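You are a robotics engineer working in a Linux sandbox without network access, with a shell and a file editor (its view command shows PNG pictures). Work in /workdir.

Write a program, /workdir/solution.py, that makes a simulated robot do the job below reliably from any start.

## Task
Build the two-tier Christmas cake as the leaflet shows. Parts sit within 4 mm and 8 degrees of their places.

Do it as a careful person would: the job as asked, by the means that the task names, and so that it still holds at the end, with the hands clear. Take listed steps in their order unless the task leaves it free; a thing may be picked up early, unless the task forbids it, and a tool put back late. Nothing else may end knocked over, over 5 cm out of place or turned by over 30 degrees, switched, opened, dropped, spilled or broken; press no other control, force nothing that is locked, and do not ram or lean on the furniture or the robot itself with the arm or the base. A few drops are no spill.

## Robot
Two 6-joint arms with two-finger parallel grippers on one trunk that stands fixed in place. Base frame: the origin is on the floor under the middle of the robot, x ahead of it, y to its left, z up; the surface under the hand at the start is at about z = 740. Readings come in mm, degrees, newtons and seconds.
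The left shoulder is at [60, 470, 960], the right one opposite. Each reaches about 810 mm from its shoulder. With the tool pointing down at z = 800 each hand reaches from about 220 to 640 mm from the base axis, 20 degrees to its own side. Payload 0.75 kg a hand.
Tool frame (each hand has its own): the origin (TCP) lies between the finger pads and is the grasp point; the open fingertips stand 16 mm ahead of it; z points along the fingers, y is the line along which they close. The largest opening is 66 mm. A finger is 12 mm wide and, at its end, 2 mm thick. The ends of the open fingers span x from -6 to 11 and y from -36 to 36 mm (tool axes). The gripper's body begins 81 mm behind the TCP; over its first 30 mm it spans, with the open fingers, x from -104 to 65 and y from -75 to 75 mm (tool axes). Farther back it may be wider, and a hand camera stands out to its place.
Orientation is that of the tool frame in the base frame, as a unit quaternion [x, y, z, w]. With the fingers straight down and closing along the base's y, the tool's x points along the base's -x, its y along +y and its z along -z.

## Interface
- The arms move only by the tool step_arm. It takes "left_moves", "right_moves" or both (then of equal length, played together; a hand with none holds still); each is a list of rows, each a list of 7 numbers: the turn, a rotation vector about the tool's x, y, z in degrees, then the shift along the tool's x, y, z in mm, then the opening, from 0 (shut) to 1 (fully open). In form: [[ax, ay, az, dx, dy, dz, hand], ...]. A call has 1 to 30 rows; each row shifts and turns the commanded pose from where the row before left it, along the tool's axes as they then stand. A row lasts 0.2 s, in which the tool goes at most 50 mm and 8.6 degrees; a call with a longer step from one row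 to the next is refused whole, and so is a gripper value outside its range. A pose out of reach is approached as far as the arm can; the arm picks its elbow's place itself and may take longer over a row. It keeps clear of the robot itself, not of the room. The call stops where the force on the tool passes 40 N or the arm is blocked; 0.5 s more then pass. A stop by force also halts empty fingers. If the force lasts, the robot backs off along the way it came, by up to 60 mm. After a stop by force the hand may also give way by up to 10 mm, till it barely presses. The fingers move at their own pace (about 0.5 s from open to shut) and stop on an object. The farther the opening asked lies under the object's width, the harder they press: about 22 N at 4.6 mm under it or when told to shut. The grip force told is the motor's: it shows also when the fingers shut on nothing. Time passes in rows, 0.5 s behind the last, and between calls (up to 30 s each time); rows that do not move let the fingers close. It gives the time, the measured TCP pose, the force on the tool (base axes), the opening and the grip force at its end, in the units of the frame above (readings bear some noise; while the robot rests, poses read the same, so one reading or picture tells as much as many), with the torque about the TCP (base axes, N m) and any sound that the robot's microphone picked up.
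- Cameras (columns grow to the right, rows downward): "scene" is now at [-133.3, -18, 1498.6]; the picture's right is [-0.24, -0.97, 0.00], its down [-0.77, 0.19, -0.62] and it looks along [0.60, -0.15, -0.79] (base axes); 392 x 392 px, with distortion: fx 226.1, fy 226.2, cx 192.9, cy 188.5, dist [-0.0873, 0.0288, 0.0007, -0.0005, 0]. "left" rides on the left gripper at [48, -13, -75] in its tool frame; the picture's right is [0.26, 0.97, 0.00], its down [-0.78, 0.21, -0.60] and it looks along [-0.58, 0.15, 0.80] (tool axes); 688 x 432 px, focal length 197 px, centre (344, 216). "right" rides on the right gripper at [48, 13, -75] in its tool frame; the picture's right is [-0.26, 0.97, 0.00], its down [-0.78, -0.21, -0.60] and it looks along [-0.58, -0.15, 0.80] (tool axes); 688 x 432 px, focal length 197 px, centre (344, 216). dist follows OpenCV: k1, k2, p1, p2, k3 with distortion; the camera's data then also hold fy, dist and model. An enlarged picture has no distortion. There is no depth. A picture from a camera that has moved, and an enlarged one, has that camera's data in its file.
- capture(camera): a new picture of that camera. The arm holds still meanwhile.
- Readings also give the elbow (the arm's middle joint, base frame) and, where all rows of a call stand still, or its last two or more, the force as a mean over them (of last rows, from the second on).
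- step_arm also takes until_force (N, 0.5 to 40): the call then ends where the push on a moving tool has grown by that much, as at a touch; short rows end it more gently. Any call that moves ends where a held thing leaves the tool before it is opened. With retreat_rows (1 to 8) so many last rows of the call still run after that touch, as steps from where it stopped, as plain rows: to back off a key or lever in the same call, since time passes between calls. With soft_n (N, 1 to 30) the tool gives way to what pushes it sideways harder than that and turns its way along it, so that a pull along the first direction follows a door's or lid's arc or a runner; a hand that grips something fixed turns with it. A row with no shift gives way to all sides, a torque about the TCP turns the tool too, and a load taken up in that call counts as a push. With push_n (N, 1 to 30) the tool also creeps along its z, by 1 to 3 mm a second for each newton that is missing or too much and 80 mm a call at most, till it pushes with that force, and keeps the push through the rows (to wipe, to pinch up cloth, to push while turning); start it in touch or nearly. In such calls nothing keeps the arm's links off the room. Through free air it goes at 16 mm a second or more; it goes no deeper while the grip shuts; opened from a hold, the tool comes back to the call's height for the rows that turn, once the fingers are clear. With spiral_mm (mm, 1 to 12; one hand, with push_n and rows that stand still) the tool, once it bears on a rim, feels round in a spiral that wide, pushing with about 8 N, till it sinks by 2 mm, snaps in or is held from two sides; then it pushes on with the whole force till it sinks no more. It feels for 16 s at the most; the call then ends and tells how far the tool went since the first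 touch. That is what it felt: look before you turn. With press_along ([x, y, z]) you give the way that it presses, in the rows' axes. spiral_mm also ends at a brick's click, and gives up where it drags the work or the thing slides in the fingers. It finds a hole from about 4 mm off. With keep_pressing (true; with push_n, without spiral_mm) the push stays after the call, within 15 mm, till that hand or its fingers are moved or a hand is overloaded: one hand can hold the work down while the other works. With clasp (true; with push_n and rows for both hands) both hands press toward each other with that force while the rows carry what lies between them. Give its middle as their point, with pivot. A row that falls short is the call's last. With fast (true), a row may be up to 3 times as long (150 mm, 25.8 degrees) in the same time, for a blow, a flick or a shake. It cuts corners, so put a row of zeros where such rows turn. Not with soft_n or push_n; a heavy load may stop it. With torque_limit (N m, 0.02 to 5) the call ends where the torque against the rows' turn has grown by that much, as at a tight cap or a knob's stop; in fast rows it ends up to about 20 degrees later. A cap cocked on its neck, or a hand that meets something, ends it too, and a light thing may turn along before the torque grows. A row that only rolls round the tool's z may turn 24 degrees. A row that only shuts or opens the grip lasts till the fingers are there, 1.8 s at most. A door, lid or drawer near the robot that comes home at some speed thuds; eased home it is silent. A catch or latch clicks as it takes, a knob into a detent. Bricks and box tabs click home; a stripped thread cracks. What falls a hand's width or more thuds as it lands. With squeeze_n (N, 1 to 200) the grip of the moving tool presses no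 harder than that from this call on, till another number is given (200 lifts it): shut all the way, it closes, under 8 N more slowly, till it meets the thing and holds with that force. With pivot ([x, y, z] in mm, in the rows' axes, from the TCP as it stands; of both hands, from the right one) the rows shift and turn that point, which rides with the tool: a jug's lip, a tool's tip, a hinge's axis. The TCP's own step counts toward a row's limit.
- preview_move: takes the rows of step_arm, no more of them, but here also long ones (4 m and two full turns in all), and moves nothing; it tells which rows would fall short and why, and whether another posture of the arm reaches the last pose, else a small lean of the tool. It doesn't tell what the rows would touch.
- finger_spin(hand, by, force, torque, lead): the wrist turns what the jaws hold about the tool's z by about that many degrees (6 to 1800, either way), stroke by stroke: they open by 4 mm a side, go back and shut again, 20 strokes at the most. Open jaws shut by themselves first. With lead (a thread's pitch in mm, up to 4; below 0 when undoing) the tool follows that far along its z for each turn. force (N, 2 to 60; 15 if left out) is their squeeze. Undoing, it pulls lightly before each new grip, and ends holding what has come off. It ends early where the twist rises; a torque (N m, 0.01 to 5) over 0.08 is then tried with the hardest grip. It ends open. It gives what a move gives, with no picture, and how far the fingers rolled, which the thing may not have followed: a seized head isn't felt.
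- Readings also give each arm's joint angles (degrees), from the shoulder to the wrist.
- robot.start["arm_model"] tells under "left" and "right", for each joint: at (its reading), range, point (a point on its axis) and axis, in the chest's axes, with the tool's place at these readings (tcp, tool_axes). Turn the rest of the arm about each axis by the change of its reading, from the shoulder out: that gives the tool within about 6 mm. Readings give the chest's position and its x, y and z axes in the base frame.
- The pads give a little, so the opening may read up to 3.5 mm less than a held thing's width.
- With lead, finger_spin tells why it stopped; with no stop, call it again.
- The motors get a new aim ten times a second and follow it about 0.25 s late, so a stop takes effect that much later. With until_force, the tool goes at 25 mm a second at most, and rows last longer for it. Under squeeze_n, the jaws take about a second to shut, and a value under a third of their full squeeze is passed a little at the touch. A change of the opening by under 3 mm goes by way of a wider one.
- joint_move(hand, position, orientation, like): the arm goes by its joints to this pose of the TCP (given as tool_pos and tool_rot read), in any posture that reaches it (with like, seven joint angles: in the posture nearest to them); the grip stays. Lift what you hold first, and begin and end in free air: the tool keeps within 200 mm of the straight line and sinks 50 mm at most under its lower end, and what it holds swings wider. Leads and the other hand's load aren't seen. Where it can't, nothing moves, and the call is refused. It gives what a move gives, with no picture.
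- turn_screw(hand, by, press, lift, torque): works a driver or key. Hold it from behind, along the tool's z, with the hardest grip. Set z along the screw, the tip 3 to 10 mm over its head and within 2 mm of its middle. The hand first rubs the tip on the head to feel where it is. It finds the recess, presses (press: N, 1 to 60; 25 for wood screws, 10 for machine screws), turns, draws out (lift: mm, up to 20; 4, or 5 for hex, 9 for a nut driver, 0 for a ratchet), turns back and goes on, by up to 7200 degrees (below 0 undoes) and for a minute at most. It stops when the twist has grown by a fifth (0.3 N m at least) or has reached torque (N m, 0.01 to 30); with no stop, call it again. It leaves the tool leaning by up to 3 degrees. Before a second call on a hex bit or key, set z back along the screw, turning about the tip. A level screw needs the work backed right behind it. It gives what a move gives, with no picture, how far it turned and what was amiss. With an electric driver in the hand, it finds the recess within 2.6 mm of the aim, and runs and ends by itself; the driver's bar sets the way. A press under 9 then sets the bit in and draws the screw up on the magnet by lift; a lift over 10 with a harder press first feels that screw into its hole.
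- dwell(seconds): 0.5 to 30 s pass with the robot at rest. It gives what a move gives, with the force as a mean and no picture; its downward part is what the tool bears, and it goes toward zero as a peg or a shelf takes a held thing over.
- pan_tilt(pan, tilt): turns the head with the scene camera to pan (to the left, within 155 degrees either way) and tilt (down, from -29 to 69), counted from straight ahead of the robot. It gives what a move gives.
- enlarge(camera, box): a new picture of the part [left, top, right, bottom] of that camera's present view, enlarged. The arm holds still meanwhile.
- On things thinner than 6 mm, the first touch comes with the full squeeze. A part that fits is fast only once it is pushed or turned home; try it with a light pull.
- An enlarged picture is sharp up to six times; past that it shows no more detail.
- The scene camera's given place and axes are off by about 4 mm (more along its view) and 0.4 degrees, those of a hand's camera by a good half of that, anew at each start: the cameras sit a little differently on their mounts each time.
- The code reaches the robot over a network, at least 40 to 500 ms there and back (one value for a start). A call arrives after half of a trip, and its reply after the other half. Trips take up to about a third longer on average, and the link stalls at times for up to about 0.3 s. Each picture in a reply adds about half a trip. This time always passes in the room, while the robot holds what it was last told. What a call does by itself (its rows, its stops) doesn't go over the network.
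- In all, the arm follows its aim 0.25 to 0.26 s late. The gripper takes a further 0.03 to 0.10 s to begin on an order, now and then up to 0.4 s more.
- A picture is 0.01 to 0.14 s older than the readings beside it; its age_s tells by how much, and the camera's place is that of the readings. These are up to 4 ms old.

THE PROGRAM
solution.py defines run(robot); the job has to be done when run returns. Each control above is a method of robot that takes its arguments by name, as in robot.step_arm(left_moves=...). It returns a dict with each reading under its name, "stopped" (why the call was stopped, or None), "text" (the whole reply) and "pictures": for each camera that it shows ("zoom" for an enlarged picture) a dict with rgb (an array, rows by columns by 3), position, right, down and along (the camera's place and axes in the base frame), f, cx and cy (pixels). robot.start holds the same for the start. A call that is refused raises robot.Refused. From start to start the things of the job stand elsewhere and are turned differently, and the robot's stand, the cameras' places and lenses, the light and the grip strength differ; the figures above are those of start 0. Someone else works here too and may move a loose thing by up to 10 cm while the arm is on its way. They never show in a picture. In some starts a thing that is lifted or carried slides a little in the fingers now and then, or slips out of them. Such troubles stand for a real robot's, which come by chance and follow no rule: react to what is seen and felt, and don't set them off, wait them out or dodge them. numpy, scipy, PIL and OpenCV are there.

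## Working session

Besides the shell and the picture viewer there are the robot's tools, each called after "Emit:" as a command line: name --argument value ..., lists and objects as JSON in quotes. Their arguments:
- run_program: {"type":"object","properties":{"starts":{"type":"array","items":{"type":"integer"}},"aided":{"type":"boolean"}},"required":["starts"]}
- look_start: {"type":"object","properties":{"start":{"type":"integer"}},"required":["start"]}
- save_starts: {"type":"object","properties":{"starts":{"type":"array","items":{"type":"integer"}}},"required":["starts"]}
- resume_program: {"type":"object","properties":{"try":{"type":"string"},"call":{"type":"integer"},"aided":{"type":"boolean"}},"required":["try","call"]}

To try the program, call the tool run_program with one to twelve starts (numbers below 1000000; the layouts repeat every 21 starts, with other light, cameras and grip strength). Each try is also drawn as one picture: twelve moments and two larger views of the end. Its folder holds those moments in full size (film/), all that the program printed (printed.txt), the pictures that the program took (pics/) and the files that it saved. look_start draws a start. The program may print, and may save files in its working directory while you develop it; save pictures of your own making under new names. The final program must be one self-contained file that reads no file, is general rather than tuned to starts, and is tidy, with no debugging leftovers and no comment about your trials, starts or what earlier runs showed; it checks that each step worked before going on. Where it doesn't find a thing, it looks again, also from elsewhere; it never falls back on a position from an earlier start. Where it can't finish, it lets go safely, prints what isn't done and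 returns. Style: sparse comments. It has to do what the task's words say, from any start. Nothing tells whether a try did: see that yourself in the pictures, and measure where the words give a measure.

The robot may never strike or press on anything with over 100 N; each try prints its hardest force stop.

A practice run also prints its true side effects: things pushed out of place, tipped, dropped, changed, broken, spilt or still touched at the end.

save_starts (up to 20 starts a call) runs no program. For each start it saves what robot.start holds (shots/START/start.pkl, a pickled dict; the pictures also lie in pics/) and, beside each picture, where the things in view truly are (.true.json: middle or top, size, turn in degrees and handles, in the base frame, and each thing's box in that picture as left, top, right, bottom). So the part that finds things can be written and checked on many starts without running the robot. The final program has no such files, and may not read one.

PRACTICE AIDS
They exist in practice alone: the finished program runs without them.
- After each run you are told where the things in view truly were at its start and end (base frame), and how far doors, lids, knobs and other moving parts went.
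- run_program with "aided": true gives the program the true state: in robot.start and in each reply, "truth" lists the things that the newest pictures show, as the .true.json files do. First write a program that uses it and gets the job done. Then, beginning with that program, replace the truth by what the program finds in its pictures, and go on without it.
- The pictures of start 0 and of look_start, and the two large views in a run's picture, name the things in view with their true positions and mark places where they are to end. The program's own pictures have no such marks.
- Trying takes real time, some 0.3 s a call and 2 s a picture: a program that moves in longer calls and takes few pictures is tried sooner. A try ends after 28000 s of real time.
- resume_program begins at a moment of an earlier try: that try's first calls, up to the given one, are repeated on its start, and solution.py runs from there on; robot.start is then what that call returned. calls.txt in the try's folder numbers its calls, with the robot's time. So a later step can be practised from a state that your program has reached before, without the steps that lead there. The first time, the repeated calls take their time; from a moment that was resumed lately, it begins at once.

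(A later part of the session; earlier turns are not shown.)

```bash
cd /workdir && cat dev/main.py && cat dev/log.py | cut -c1-220
```

```text
class Counted:
    def __init__(self,robot): self.r=robot; self.start=robot.start; self.Refused=robot.Refused
    def __getattr__(self,name):
        def f(**a):
            LOG['calls']=LOG.get('calls',0)+1
            return getattr(self.r,name)(**a)
        return f
def checkpoint(job):
    rig=job.rig; n=LOG['calls']; say('CHECKPOINT',n,'seated',len(job.world.stack)-1)
    dump('ck_%04d.pkl'%n,dict(parts=[(p.shape,p.pose,bool(p.seat)) for p in job.world.parts],boards=job.world.boards,clutter=None if job.world.clutter is None else np.minimum(job.world.clutter,100).astype(np.int8),
        arms=[{k:v for k,v in a.__dict__.items() if k not in('load','grasp','last_run')} for a in rig.arms],head=packed(rig.head),fix=rig.head_fix,gains=rig.gains,calls=n))
_advance=Job.advance
def advance(self,seat):
    if LOG.get('resumed'):
        for p in self.world.parts:
            if p.seat is True and p.shape is seat.shape and size_of(p.pose.p-seat.pose.p)<8: p.seat,seat.part=seat,p; return
    if self.holder() is None: checkpoint(self)
    _advance(self,seat)
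Job.advance=advance
def run(robot):
    if STATE:
        import base64,zlib
        open('state.pkl','wb').write(zlib.decompress(base64.b64decode(STATE[0]))); d=load('state.pkl')
        robot=Counted(robot); robot.start={**STATE[1],**robot.start}
        job=Job(robot); w=job.world; rig=job.rig
        for s,pose,seated in d['parts']: w.parts.append(Part(s,pose)); w.parts[-1].seat=seated or None
        w.boards=d['boards']; w.clutter=None if d['clutter'] is None else d['clutter'].astype(float)
        for a,x in zip(rig.arms,d['arms']): a.__dict__.update(x)
        rig.head=d['head']; rig.head.rgb=cv2.imdecode(rig.head.rgb,1); rig.head_fix=d['fix']; rig.gains=d['gains']
        LOG.update(calls=d['calls'],on=True,world=w,resumed=True); job.prepare=lambda:None; job.surveys=1
    else: job=Job(Counted(robot))
    try: job.build()
    except Trouble as t: print('GAVE UP',t)
    job.stand_down(); job.report()
    print('seated',sum(bool(p.seat) for p in job.world.parts))
    say('end',[(p.shape.name,p.middle.round(1).tolist()) for p in job.world.stack])


LOG=dict(n=0,robot=None,clock=0,strips=[])
_print=print
def say(*a):
    with open('log.txt','a') as f: _print('[%4.0f]'%LOG['clock'],*a,file=f)
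def print(*a):
    say(*a); _print('[%4.0f]'%LOG['clock'],*a)
_note=Rig.note
def note(self,reply):
    LOG['clock']=reply.get('clock',LOG['clock'])
    if reply.get('stopped'): say('STOPPED',reply['stopped'])
    odd=[k+': '+str(reply[k])[:80] for k in reply if any(w in k for w in ('sound','reach','heard','short'))and reply[k]]
    if odd: say('ODD',odd)
    return _note(self,reply)
Rig.note=note
_fit=fit_motion
def packed(v):
    o=object.__new__(View); o.__dict__.update(v.__dict__); o.rgb=cv2.imencode('.jpg',v.rgb,[1,93])[1]; o.open=cv2.imencode('.png',v.open)[1]; return o
def fit_motion(bodies,views,doubt,pivot,axes=np.eye(3)):
    motion,met=_fit(bodies,views,doubt,pivot,axes)
    if LOG.get('on'):
        LOG['n']+=1; n=LOG['n']; shape,pose,_=bodies[0]; out=motion*pose
        if shape is LARGE_CAKE: say('   st %d'%n,[v.camera[0] for v in views],'d',(motion.at(pivot)-pivot).round(1),'yaw %.1f'%turn_of(motion.R)[2],'met',met)
        else: say('   fit %d %s%s'%(n,shape.name,' (held)' if axes[2,2]!=1 else ''),out.p.round(1),'d',(out.p-pose.p).round(1),'rot',turn_of(motion.R).round(1),'tilt %.1f'%angle_between(out.axis,UP),'met',met)
        for v in views:
            if not hasattr(v,'vid'):
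                v.vid=LOG['v']=LOG.get('v',0)+1; dump('view_%04d.pkl'%v.vid,packed(v))
        w=LOG['world']
        dump('fit_%04d.pkl'%n,dict(shape=shape,pose=pose,out=out,doubt=doubt,axes=axes,pivot=pivot,met=met,views=[(v.vid,v.pose) for v in views],
             bodies=[(s,motion*p) for s,p,_ in bodies],parts=[(p.shape,p.pose) for p in w.parts if p.pose is not pose],boards=w.boards))
    return motion,met
def traced(cls,name,text,after=None):
    f=getattr(cls,name)
    def g(self,*a,**k):
        if text: say(name,text(self,*a,**k))
        r=f(self,*a,**k)
        if after: say(' ',name,after(self,r,*a,**k))
        return r
    setattr(cls,name,g)
def hd(h):
    ax=h.grasp.pose.axis
    return '%s h%.0f lean%.0f az%.0f c%.1f at %s'%(h.arm.name,h.grasp.height,np.degrees(np.arctan2(-ax[0],-ax[2])),heading(h.tool.axis),h.cost,h.pose.p.round())
traced(Worker,'take',lambda s,p,h:p.shape.name+' tilt %.0f '%p.tilt+hd(h))
traced(Worker,'put',lambda s,h,seat=None:('SEAT ' if seat else 'rest ')+hd(h))
traced(Worker,'hand_over',lambda s,a,b:hd(a)+' -> '+hd(b))
traced(Worker,'stands',None,lambda s,r,p,v,seat:'%s %s off %s tilt %.1f'%(r,p.shape.name,(p.pose.p-seat.pose.p).round(1) if seat else '',p.tilt))
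traced(Worker,'move_stack',None,lambda s,r,m:'%s yaw %.1f'%((m.at(s.world.stack[0].middle)-s.world.stack[0].middle).round(1),turn_of(m.R)[2])) if 0 else None
traced(Worker,'release',lambda s,a:a.name)
traced(Worker,'lay_down',lambda s,a:a.name)
traced(Job,'upset',lambda s,a:'',lambda s,r,a:len(r))
traced(Worker,'watch',None,lambda s,r,*a:len(r))
traced(Rig,'set_grip',None,lambda s,r,arm,w,**k:'%s %.0f -> %.1f'%(arm.name,w,arm.width))
traced(Rig,'glide',None,lambda s,r,arm,goal,*a,**k:'%s miss %s force %s q2 %.0f q4 %.0f'%(arm.name,(arm.pose.p-goal.p).round(1),arm.force,arm.q[2],arm.q[4]))
_survey=Job.survey
def survey(self,*a,**k):
    LOG['on']=False; LOG['world']=self.world; _survey(self,*a,**k); LOG['on']=True
    say('survey',[(p.shape.name,p.middle.round().astype(int).tolist(),round(p.tilt)) for p in self.world.parts if not p.seat])
    dump('world_%d.pkl'%self.surveys,dict(world=self.world,arms=self.rig.arms))
Job.survey=survey
traced(Worker,'centre_tier',lambda s,*a:'',lambda s,r,*a:str([(p.pose.p-s.world.stack[0].pose.p)[:2].round(1) for p in s.world.stack[1:] if p.shape.marks]))
_route=Rig.route
def route(self,arm,a,b,margin=20.0):
    r=_route(self,arm,a,b,margin)
    if r and margin<20: say('  narrow route',arm.name,margin)
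    return r
Rig.route=route
```

View /workdir/runs/028_start106/film.png

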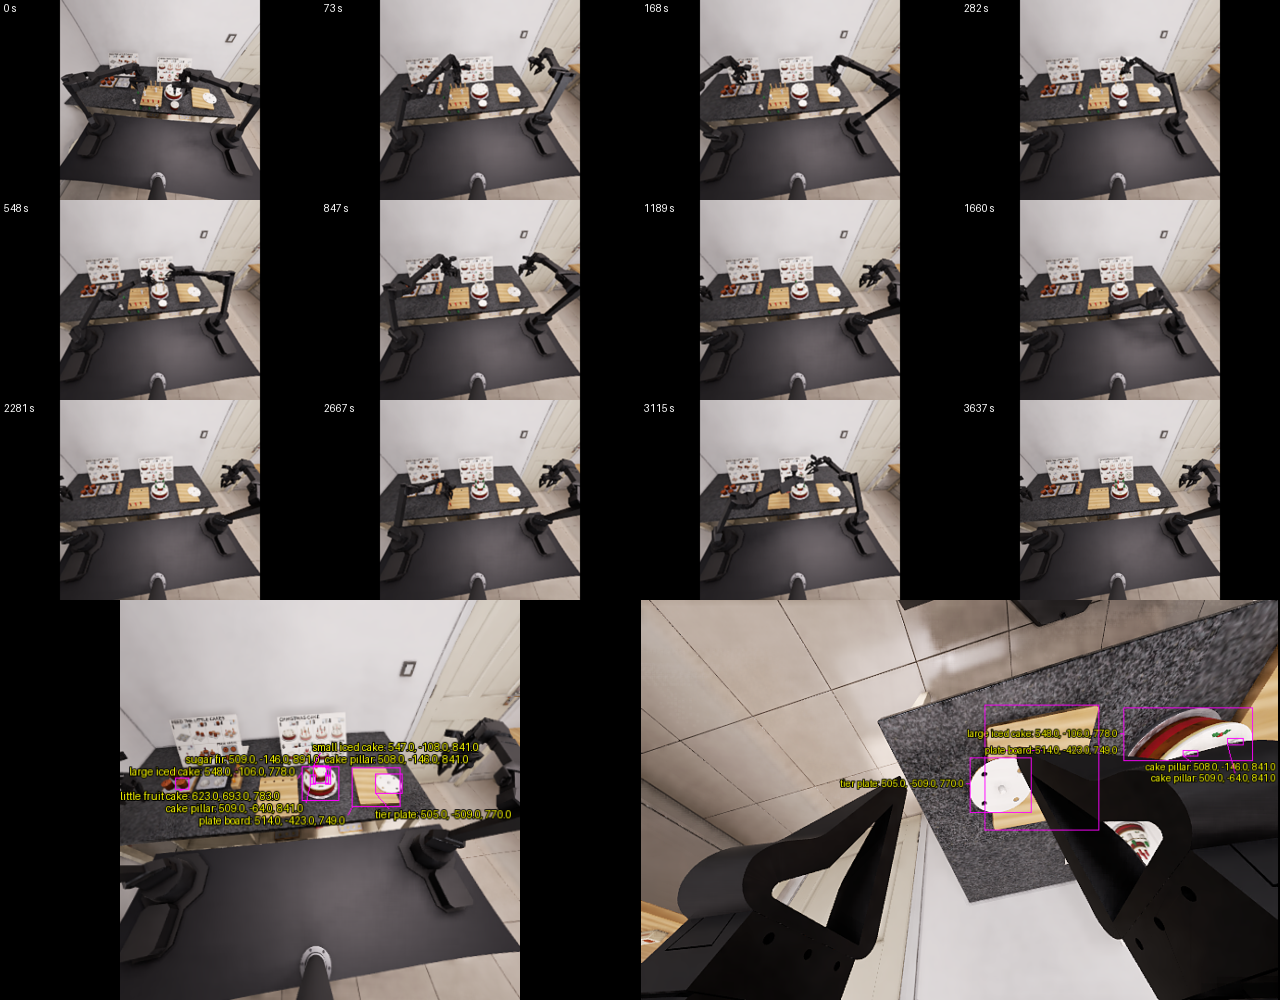

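```bash
cd /workdir && wc -l src/*.py dev/*.py && cat mk.sh build.sh && cat src/y_job.py src/z_main.py
```

```text
   324 src/a_core.py
    94 src/b_calib.py
   159 src/d_shapes.py
   259 src/e_world.py
   312 src/f_rig.py
   270 src/g_plan.py
   324 src/h_work.py
   156 src/y_job.py
    10 src/z_main.py
    39 dev/ba0.py
    42 dev/ba1.py
     9 dev/cc.py
    16 dev/cl.py
    15 dev/cl2.py
    18 dev/cov.py
    45 dev/devtools.py
    25 dev/dim.py
    13 dev/f0.py
    80 dev/fake.py
    12 dev/fb.py
    19 dev/fg.py
    16 dev/fk2.py
    13 dev/fk3.py
     4 dev/flt.py
    29 dev/fp.py
    18 dev/fq.py
    11 dev/fr.py
    26 dev/fs.py
    19 dev/gs.py
    18 dev/hl.py
    36 dev/kin0.py
  1943 dev/lib.py
    27 dev/loc0.py
    58 dev/loc1.py
    67 dev/log.py
    16 dev/m.py
    36 dev/main.py
    17 dev/ms.py
    20 dev/pn.py
    12 dev/pr.py
    22 dev/pr2.py
    17 dev/pr3.py
    15 dev/r10.py
    27 dev/res.py
    12 dev/rm.py
    17 dev/rs.py
    56 dev/sim.py
    11 dev/sl.py
    97 dev/sq.py
     8 dev/sv.py
    25 dev/t1.py
    29 dev/t2.py
    25 dev/t3.py
    30 dev/t4.py
    66 dev/t5.py
     4 dev/t6.py
   104 dev/t7.py
    21 dev/t8.py
     4 dev/t9.py
    14 dev/tier.py
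     7 dev/tr.py
    10 dev/u6.py
    33 dev/u7.py
    18 dev/u8.py
    15 dev/u9.py
    14 dev/unused.py
    17 dev/ur.py
     7 dev/v12.py
     8 dev/v13.py
     5 dev/v14.py
     7 dev/v15.py
    20 dev/v16.py
    10 dev/v17.py
     9 dev/v18.py
    17 dev/v19.py
     7 dev/v20.py
    18 dev/v21.py
    10 dev/v9.py
    24 dev/vf.py
  5487 total
#!/bin/bash
# mk.sh [checkpoint file]
cd /workdir; cat dev/log.py dev/main.py > dev/t7.py
python3 - $1 >> dev/t7.py <<'P'
import sys,zlib,base64,pickle,json
if len(sys.argv)>1:
    s=pickle.load(open('/workdir/shots/0/start.pkl','rb'))
    print('STATE=(%r,%r)'%(base64.b64encode(zlib.compress(open(sys.argv[1],'rb').read())).decode(),json.loads(json.dumps({k:s[k] for k in('arm_model','chest position')}))))
else: print('STATE=None')
P
./build.sh dev/t7.py; python3 -c "import solution"
#!/bin/bash
# build.sh [dev script]: with a script, a development build
cd /workdir
if [ -n "$1" ]; then cat src/[a-y]_*.py dev/devtools.py $1 > solution.py; else cat src/[a-z]_*.py > solution.py; fi
cat src/[a-y]_*.py dev/devtools.py > dev/lib.py
python3 -m py_compile solution.py


# ---------------------------------------------------------------- the job

DOWEL_DEPTH, CANDLE_DEPTH = 60, 16.5
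COUNTS = {PLATE: 1, SMALL_CAKE: 1, DOWEL: 4, CANDLE: 4, FIR: 4, PILLAR: 4}


class Job:
    def __init__(self, robot):
        self.world = World()
        self.rig = Rig(robot, self.world)
        self.worker = Worker(self.rig)
        self.surveys = 0

    def loose(self, shape):
        return [part for part in self.world.of(shape) if part.seat is None]

    def holder(self):
        return next((arm for arm in self.rig.arms if arm.load), None)

    def survey(self, views=None, least=0.42):
        """Finds everything anew, each time from other places. A part must be seen at `least` so well."""
        world, rig = self.world, self.rig
        for arm in rig.arms:
            rig.park(arm)
            arm.grip = 1.0
        views = (views or rig.head_survey()) + rig.overhead_survey(25 * (self.surveys % 3))
        self.surveys += 1
        if len(world.boards) < 2:
            world.find_boards(views)
        if not world.parts:
            world.find_disc(LARGE_CAKE, views)
        if not world.parts:
            return
        self.worker.find_stack(views)
        world.parts = [part for part in world.parts if part in world.stack
                       or self.worker.refit(part, best_views(views, part.middle), doubt_of(part), 0.5)]
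        for shape, count in COUNTS.items():
            missing = count - len(world.of(shape))
            if missing and shape.marks:
                world.find_disc(shape, views)
            elif missing:
                world.find_parts(shape, views, missing, least)
        world.find_clutter(views)

    def prepare(self):
        self.survey(self.rig.calibrate(), 0.55)
        while len(self.world.parts) <= sum(COUNTS.values()) and self.surveys < 3:
            self.survey(least=0.5)
        if not self.world.parts:
            raise Trouble("the large cake was not found")

    def advance(self, seat):
        """Takes a part one leg farther on its way to the seat."""
        planner, arm = Planner(self.rig, seat), self.holder()
        if arm is None:
            parts, place = self.loose(seat.shape), Part(seat.shape, seat.pose)
            cost, part, hold = planner.pick([part for part in parts if part.overlaps(place)] or parts)
            if not np.isfinite(cost):
                raise Lost(f"no {seat.shape.name} can be reached")
            return self.worker.take(part, hold)
        way = planner.way_on(arm)
        if not np.isfinite(way.cost):
            raise Trouble(f"no way to bring the {seat.shape.name} to its place")
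        if way.kind == "hand over":
            return self.worker.hand_over(way.hold, way.taker)
        return self.worker.put(way.hold, seat if way.kind == "seat" else None)

    def recover(self, trouble, seat, again):
        """Frees the load, if there still is one, and looks for what was lost. If it fails `again`, it is set down."""
        rig, arm, lost = self.rig, self.holder(), isinstance(trouble, Lost)
        if arm:
            rig.set_grip(arm, 0, wait=9)
            self.worker.lift(arm)
            if arm.width < 3:
                self.world.parts.remove(arm.load)
                arm.load, lost = None, True
            elif again:
                self.worker.lay_down(arm)
                lost = True
            elif lost:
                rig.park(rig.other(arm))
                rig.go(arm, arm.pose.shifted(unit((arm.shoulder - arm.pose.p) * [1, 1, 0]) * 150 + UP * 30))
                self.worker.find_stack(rig.head_survey())
        if lost and self.holder() is None:
            self.survey()
            if len(self.world.of(seat.shape)) < COUNTS[seat.shape]:
                self.world.parts.append(Part(seat.shape, seat.pose))
                part = self.world.parts[-1]
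                if self.worker.stands(part, self.worker.inspect_anew(part.skin), seat):
                    part.seat, seat.part = seat, part
                else:
                    self.world.parts.pop()

    def fill(self, seats):
        """Fills the seats, those far from the right shoulder first, and gives their parts."""
        for seat in sorted(seats, key=lambda seat: -size_of(seat.pose.p - self.rig.right.shoulder)):
            troubles, loaded = 0, 0
            for _ in range(40):
                if seat.part or troubles > 8:
                    break
                try:
                    self.advance(seat)
                except Trouble as trouble:
                    print(f"trying again: {trouble}")
                    troubles, loaded = troubles + 1, loaded + 1 if self.holder() else 0
                    with contextlib.suppress(Trouble):
                        self.recover(trouble, seat, loaded > 2)
            if not seat.part:
                raise Trouble(f"a {seat.shape.name} could not be put in its place")
        return [seat.part for seat in seats]

    def upset(self, seats):
        """Looks the seats over and frees those whose parts no longer stand right."""
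        points, doubtful = np.concatenate([seat.part.skin for seat in seats]), seats
        for _ in range(2):
            if doubtful:
                views = self.worker.inspect_anew(points)
                doubtful = [seat for seat in doubtful if not self.worker.stands(seat.part, views, seat)]
            points = doubtful[0].part.skin if doubtful else None
        for seat in doubtful:
            seat.part.seat = seat.part = None
        return doubtful

    def build(self):
        self.prepare()
        cake = self.world.stack[0]
        tip = CAKE_TOP - DOWEL_DEPTH + DOWEL.length
        plate_top = CAKE_TOP + PILLAR.length + 4
        small_top = plate_top + SMALL_CAKE.length
        dowels = self.fill([Seat(DOWEL, [cake], hole.p, CAKE_TOP - DOWEL_DEPTH, DOWEL_DEPTH) for _, hole in LARGE_CAKE.marks])
        self.fill([Seat(PILLAR, [dowel], UP * DOWEL.length, CAKE_TOP, tip - CAKE_TOP) for dowel in dowels])
        plate, = self.fill([Seat(PLATE, dowels, UP * DOWEL.length, plate_top - 4, tip - plate_top + 4)])
        small, = self.fill([Seat(SMALL_CAKE, [plate], UP * PLATE.length, plate_top, PLATE.length - 4)])
        firs = [Seat(FIR, [dowel], UP * DOWEL.length, plate_top, tip - plate_top) for dowel in dowels]
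        candles = [Seat(CANDLE, [small], hole.p, small_top - CANDLE_DEPTH, CANDLE_DEPTH) for _, hole in SMALL_CAKE.marks]
        for _ in range(3):
            self.fill(firs)
            self.fill(candles)
            if not self.upset(firs + candles):
                return
            self.survey()

    def stand_down(self):
        """Sets down what is held and takes the hands clear."""
        for arm in sorted(self.rig.arms, key=lambda arm: arm.load is None):
            with contextlib.suppress(Trouble):
                if arm.load:
                    self.worker.lay_down(arm)
                self.rig.park(arm)

    def report(self):
        left = {shape.name: count - sum(part.seat is not None for part in self.world.of(shape)) for shape, count in COUNTS.items()}
        missing = ", ".join(f"{count} {name}" for name, count in left.items() if count)
        print(f"not in place: {missing}" if missing else "the cake is built")


def run(robot):
    job = Job(robot)
    try:
        job.build()
    except Trouble as trouble:
        print(f"stopping: {trouble}")
    job.stand_down()
    job.report()
```

```bash
cd /workdir && cat src/h_work.py
```

```text
# ---------------------------------------------------------------- handling parts

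class Lost(Trouble):
    """A thing is not where it was thought to be."""


def doubt_of(part):
    """How far a resting part may be off in each of its shifts and turns."""
    if part.tilt > 8:
        return [2, 2, 0.8, 1.5, 1.5, 2]
    sway = {CANDLE: 2.5, DOWEL: 0.7}.get(part.shape, 0.1)
    return [2, 2, 0.6 if part.seat else 0.2, sway, sway, 2 if part.shape.marks else 0.05]


class Worker:
    def __init__(self, rig):
        self.rig, self.world = rig, rig.world

    def refit(self, part, views, doubt, least=0.42):
        """Measures a resting part anew. Tells whether it was seen."""
        pose, met = fit_pose(part.shape, part.pose, views, doubt, self.world.hides(part))
        if agreement(met) >= least:
            part.pose = pose
        return agreement(met) >= least

    def check(self, part, views):
        """Measures a part about to be taken. It is forgotten if the views, the hand's above all, speak against it."""
        pose, met = fit_pose(part.shape, part.pose, views, doubt_of(part), self.world.hides(part))
        light = ramp(sample(views[0].soft, views[0].project(part.skin)).mean(), 8, 30)
        if met[0] < 0.33 * light or np.isnan(met[0]) and met[1] < 0.25:
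            self.world.parts.remove(part)
            self.world.phantoms.append(part)
            raise Lost(f"a {part.shape.name} is not where it was")
        if agreement(met) > 0.36:
            part.pose = pose

    def fit_stack(self, views, doubt, pivot, parts=None):
        bodies = [(part.shape, part.pose, self.world.hides(part)) for part in parts or self.world.stack if part.shape is not PILLAR]
        motion, met = fit_motion(bodies, views, doubt, pivot)
        return agreement(met), motion

    def move_stack(self, motion, parts=None):
        for part in parts or self.world.stack:
            part.pose = motion * part.pose

    def check_stack(self, views, target):
        """Follows the large cake, with what is on it, if it has shifted. Then aligns the views on it."""
        middle = self.world.stack[0].middle
        still, _ = self.fit_stack(views, [0.3, 0.3, 0.1, 0.05, 0.05, 0.2], middle)
        quality, motion = self.fit_stack(views, [2.5, 2.5, 0.2, 0.05, 0.05, 2], middle)
        if max(still, quality) < 0.4:
            quality, motion = self.fit_stack(views, [8, 8, 0.2, 0.05, 0.05, 5], middle)
        if max(still, quality) < 0.4:
            raise Lost("the large cake is not where it was")
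        if quality > still + 0.06:
            self.move_stack(motion)
        for view in views:
            doubt = np.repeat([1.5, 0.3], 3) * (0.35 if view.camera == "scene" else 1)
            quality, motion = self.fit_stack([view], doubt, target)
            if quality > 0.45:
                view.pose = motion.inv() * view.pose

    def find_stack(self, views):
        """Searches round the large cake's last place, first for its rim and then for its turn."""
        cake = self.world.stack[0]
        views = best_views(views, cake.top)

        def tried(motion, doubt):
            self.move_stack(motion)
            quality, refined = self.fit_stack(views, doubt, cake.middle)
            self.move_stack(motion.inv())
            return quality, refined * motion

        fits = [tried(STILL, doubt_of(cake))]
        if fits[0][0] < 0.55:
            shifts = itertools.product(range(-100, 101, 25), range(-100, 101, 25), [0])
            fits += [tried(Pose(shift), [10, 10, 0.2, 0.05, 0.05, 2]) for shift in shifts]
            _, best = max(fits, key=lambda fit: fit[0])
            fits += [tried(best.turned(about_z(yaw), best.at(cake.middle)), doubt_of(cake)) for yaw in range(-42, 45, 6)]
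        quality, motion = max(fits, key=lambda fit: fit[0])
        if quality > 0.45:
            self.move_stack(motion)

    def check_load(self, arm, views, least=0.35):
        """Measures how the part sits in the fingers. Gives how well it was seen."""
        part, tool, fits = arm.load, arm.pose, []
        if arm.width < 3:
            raise Lost(f"the {part.shape.name} is not in the fingers")
        for doubt in ([2.5, 1.2, 2.5, 2, 4, 2], [7, 2, 7, 4, 18, 4]):
            pose, met = fit_pose(part.shape, part.pose, views, doubt, self.world.hides(part), tool.at(arm.grasp.point), tool.R)
            fits.append((agreement(met) - 0.1 * len(fits), pose))
            if agreement(met) > (0.5 if part.shape.colour == "white" else 0.62):
                break
        quality, pose = max(fits, key=lambda fit: fit[0])
        if quality > least:
            part.pose, arm.grasp = pose, arm.grasp.at(tool.inv() * pose)
        return quality

    def grip(self, part, hold, look):
        """Brings the fingers round the part, which `look` measures anew on the way, and shuts them."""
        rig, arm, grasp = self.rig, hold.arm, hold.grasp
        offset, planned = part.pose.inv() * hold.tool, part.middle
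        rig.set_grip(arm, grasp.wide)
        rig.go(arm, hold.tool * Pose(grasp.way[0]))
        look()
        if size_of(part.middle - planned) > 7:
            raise Trouble(f"the {part.shape.name} has moved")
        if size_of(arm.pose.p - (part.pose * offset).at(grasp.way[0])) > 2.5:
            rig.settle(arm, part.pose * offset * Pose(grasp.way[0]), within=2, tries=2)
        trail = [arm.pose]
        try:
            for way in grasp.way[1:]:
                rig.settle(arm, part.pose * offset * Pose(way), within=2, tries=2)
                trail.append(arm.pose)
                look()
            for _ in range(1 if part.shape is SMALL_CAKE else 3):
                rig.settle(arm, part.pose * offset, tries=1)
                look()
                if size_of(arm.pose.p - (part.pose * offset).p) < 1.6:
                    break
            rig.set_grip(arm, 0, wait=2 if grasp.squeeze > 20 else 9, squeeze_n=grasp.squeeze)
            if not -7 < arm.width - grasp.width < 7:
                raise Lost(f"the fingers missed the {part.shape.name}")
        except Trouble:
            rig.set_grip(arm, grasp.wide, wait=1)
            for pose in reversed(trail):
                rig.follow(arm, rig.spaced(arm, arm.q, arm.readings(pose.p, pose.R), 7))
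            raise

    def lift(self, arm):
        """Up until the load is free of whatever it stood in."""
        skin = arm.load.skin
        height = next((h for h in range(15, 110, 5) if self.world.room(skin + UP * h, arm.load, clutter=False).min() > 1), 15)
        self.rig.rise(arm, height + 13, 6)

    def take(self, part, hold):
        rig, arm = self.rig, hold.arm
        rig.park(rig.other(arm))
        self.world.misses.append(hold.tool)
        self.grip(part, hold, lambda: self.check(part, rig.views_of(part.skin, [arm])))
        arm.load, arm.grasp = part, hold.grasp
        rig.track_loads()
        self.lift(arm)
        self.check_load(arm, rig.views_of(part.skin, [arm]))
        self.world.misses.pop()

    def hand_over(self, give, take):
        rig, giver, taker, part = self.rig, give.arm, take.arm, give.arm.load
        planned = giver.grasp
        rig.park(taker)
        rig.go(giver, give.tool)
        self.check_load(giver, rig.views_of(part.skin, [giver]))
        if self.slipped(giver, planned):
            return
        take = take._replace(tool=part.pose * give.pose.inv() * take.tool)
        self.grip(part, take, lambda: self.check_load(giver, rig.views_of(part.skin, rig.arms)))
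        giver.load, taker.load, taker.grasp = None, part, take.grasp
        rig.set_grip(giver, giver.grasp.wide, wait=1)
        rig.glide(giver, giver.pose * Pose(giver.grasp.way[0] * 1.3))
        self.check_load(taker, rig.views_of(part.skin, rig.arms))

    @staticmethod
    def slipped(arm, planned):
        now = arm.grasp
        return abs(now.height - planned.height) > 6 or angle_between(now.pose.axis, planned.pose.axis) > 9

    def watch(self, arm, tools, target):
        """Brings a free hand's camera to bear on the target. Gives that arm, in a list, if it can."""
        for q in viewpoints(self.rig, arm, tools, target)[:4]:
            path = self.rig.route(arm, arm.q, q)
            if path:
                arm.grip = 1.0
                self.rig.follow(arm, path)
                return [arm]
        return []

    def inspect(self, points, arms):
        """Views of these points on the cake, and of the tier below them, aligned on the cake."""
        floor = self.world.ground(points.mean(0, keepdims=True)[:, :2])[0] - 8
        skin = np.concatenate([points] + [part.skin for part in self.world.stack if part.shape.marks])
        views = self.rig.views_of(skin[skin[:, 2] > floor], arms, 6)
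        self.check_stack(views, np.append(points.mean(0)[:2], floor + 20))
        return views

    def inspect_anew(self, points):
        for arm in self.rig.arms:
            self.rig.park(arm)
        return self.inspect(points, sum((self.watch(arm, [], points.mean(0)) for arm in self.rig.arms[::-1]), []))

    def put(self, hold, seat=None):
        """Lowers the load onto its seat, or onto a free place, and leaves it there."""
        rig, arm, part, planned = self.rig, hold.arm, hold.arm.load, hold.arm.grasp
        drop, aside = hold.pose.p[2] - seat.z if seat else 0, np.zeros(3)
        entry = max(seat.entry, drop) if seat else 0
        guided = entry - drop > 3
        leeway = 3 if not seat else 0.9 if part.shape is CANDLE else 1.3

        def place():
            return (seat.pose if seat else hold.pose).shifted(aside)

        def tool_at(height):
            R = turn_onto(part.pose.axis, place().axis) @ part.pose.R
            if part.shape.marks:
                R = about_z((heading(place().R[:, 0]) - heading(R[:, 0]) + 45) % 90 - 45) @ R
            return Pose(place().p + UP * height, R) * arm.grasp.pose.inv()

        def pictures():
            return self.inspect(part.skin, eyes) if seat else rig.views_of(part.skin, eyes)

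        def look(hovering=True):
            views = pictures()
            if self.check_load(arm, views, 0.35 if hovering else 0.5) < (0.22 if part.shape is PILLAR else 0.35) and hovering:
                raise Trouble(f"the {part.shape.name} cannot be made out in the fingers")
            for host in seat.hosts if seat and hovering else []:
                if host.seat:
                    self.refit(host, views, np.array(doubt_of(host)) / 2, 0.55)
            return part.pose.p - place().p

        rig.park(rig.other(arm))
        self.world.misses.append(hold.tool)
        rig.go(arm, hold.tool.shifted(UP * (entry + HOVER + 5 - drop)))
        eyes = [arm]
        if seat:
            eyes += self.watch(rig.other(arm), [hold.tool.shifted(UP * h) for h in (0, 60, 110)], place().p + UP * entry)
        off = look()
        for _ in range(3):
            for _ in range(5):
                if self.slipped(arm, planned):
                    return
                rig.settle(arm, tool_at(entry + HOVER / 2), 5, within=0.8 * leeway, tries=2)
                off = look()
                if size_of(off[:2]) < leeway and size_of(turn_of(tool_at(0).R @ arm.pose.R.T)) < 1.5:
                    break
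            if not guided:
                break
            rig.glide(arm, tool_at(max(entry - 9, drop)), 3)
            off = look(hovering=False)
            if off[2] < max(entry - 4, drop + 2) and size_of(off[:2]) < 5 and not self.slipped(arm, planned):
                aside[:2] = off[:2] * ramp(size_of(off[:2]), 1, 3)
                break
            rig.rise(arm, entry + HOVER - off[2] + 2, 4)
            look()
        else:
            raise Trouble(f"the {part.shape.name} does not go on")
        depth, slides = drop - 1.0, guided and part.shape is PILLAR  # It goes the last of the way by its own weight.
        for _ in range(4):
            rig.glide(arm, tool_at(depth), 4)
            off = look(hovering=False)
            if off[2] >= drop + (7 if slides else 2):
                depth -= min(1.5 * (off[2] - drop) + 1, 8)
            elif guided or size_of(off[:2]) < leeway:
                break
        if seat and part.shape is CANDLE and len(self.world.stack) == len(self.world.parts) - 1:
            self.centre_tier(arm, eyes[1:])
        self.release(arm)
        part.pose = part.pose.shifted(-UP * (off[2] if slides else drop))
        if not self.stands(part, pictures(), seat) and not (seat and self.stands(part, self.inspect_anew(part.skin), seat)):
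            raise Lost(f"the {part.shape.name} did not stay where it was put")
        self.world.misses.pop()
        if seat:
            part.seat, seat.part = seat, part

    def centre_tier(self, arm, eyes):
        """The dowels have some play: draws the upper tier, by a part seated in it, over the large cake's middle."""
        cake, (plate,), (small,) = self.world.stack[0], self.world.of(PLATE), self.world.of(SMALL_CAKE)
        tier = [part for part in self.world.stack if part.pose.p[2] > CAKE_TOP + PILLAR.length / 2]
        before, extra = np.zeros(3), 0
        for within in (1.0, 1.2, 1.3, 1.4, 1.5, 1.7, 2.0, np.inf):
            views = self.rig.views_of(np.concatenate([cake.skin, small.skin]), eyes, 6)
            for parts in ([cake], tier):
                quality, motion = self.fit_stack(views, [2, 2, 0.3, 0.05, 0.05, 0.5], cake.middle, parts)
                if quality < 0.55:
                    return
                self.move_stack(motion, parts)
            off = ((plate.pose.p + 2 * small.pose.p) / 3 - cake.pose.p) * [1, 1, 0]
            if size_of(off) < within:
                return
            before, extra = off, min(extra + 2, 6) if size_of(off - before) < 0.5 else 0
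            self.rig.glide(arm, arm.pose.shifted(-unit(off) * (min(size_of(off), 3) + extra)), 3)

    def widest(self, arm, part, least):
        """The opening at which the fingers rise past the part's rim with the most play that there is room for."""
        for width in least + np.array([18, 13, 8, 4]):
            fingers = arm.pose.at(np.concatenate(arm.hand_pieces(width)[:2]))
            if all(self.world.room(fingers + UP * height, part, flats=2.5).min() > 5 for height in (0, 15, 30)):
                return width
        return least

    def release(self, arm):
        rig, part, grasp = self.rig, arm.load, arm.grasp
        rig.follow(arm, [arm.q])
        arm.load = None
        rig.set_grip(arm, self.widest(arm, part, grasp.loose) if part.shape is PILLAR else grasp.loose, wait=1)
        if grasp.way_out[0].any():
            rig.glide(arm, arm.pose * Pose(grasp.way_out[0]), 4)
        rig.rise(arm, part.skin[:, 2].max() - arm.pose.at(FINGER)[:, 2].min() + 12)

    def lay_down(self, arm):
        """Leaves the load on a free place or, failing that, on whatever lies under it."""
        rig, world, part = self.rig, self.world, arm.load
        with contextlib.suppress(Trouble):
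            self.lift(arm)
            hold = cheapest((holds(world, arm, part, pose, [arm.grasp], 30, source=arm.pose)[0]
                             for pose in rests(rig, part.shape)), Hold())
            if np.isfinite(hold.cost):
                self.put(hold)
        if arm.load:
            body = arm.body(arm.q)
            gap = next(gap for gap in itertools.count(0, 2) if world.room(body - UP * gap, part).min() < 2)
            with contextlib.suppress(Trouble):
                rig.glide(arm, arm.pose.shifted(-UP * gap), 4)
            self.release(arm)

    def stands(self, part, views, seat):
        """Whether a part that was let go is seen where it should be."""
        faint = part.shape.colour == "white"
        if not self.refit(part, views, [2, 2, 0.7 if faint else 3, 3, 3, 2 if part.shape.marks else 0.05], 0.3 if faint else 0.4):
            return False
        if seat is None:
            return True
        off = part.pose.p - seat.pose.p
        return size_of(off[:2]) < 7 and abs(off[2]) < 3.8 and part.tilt < 7.5
```

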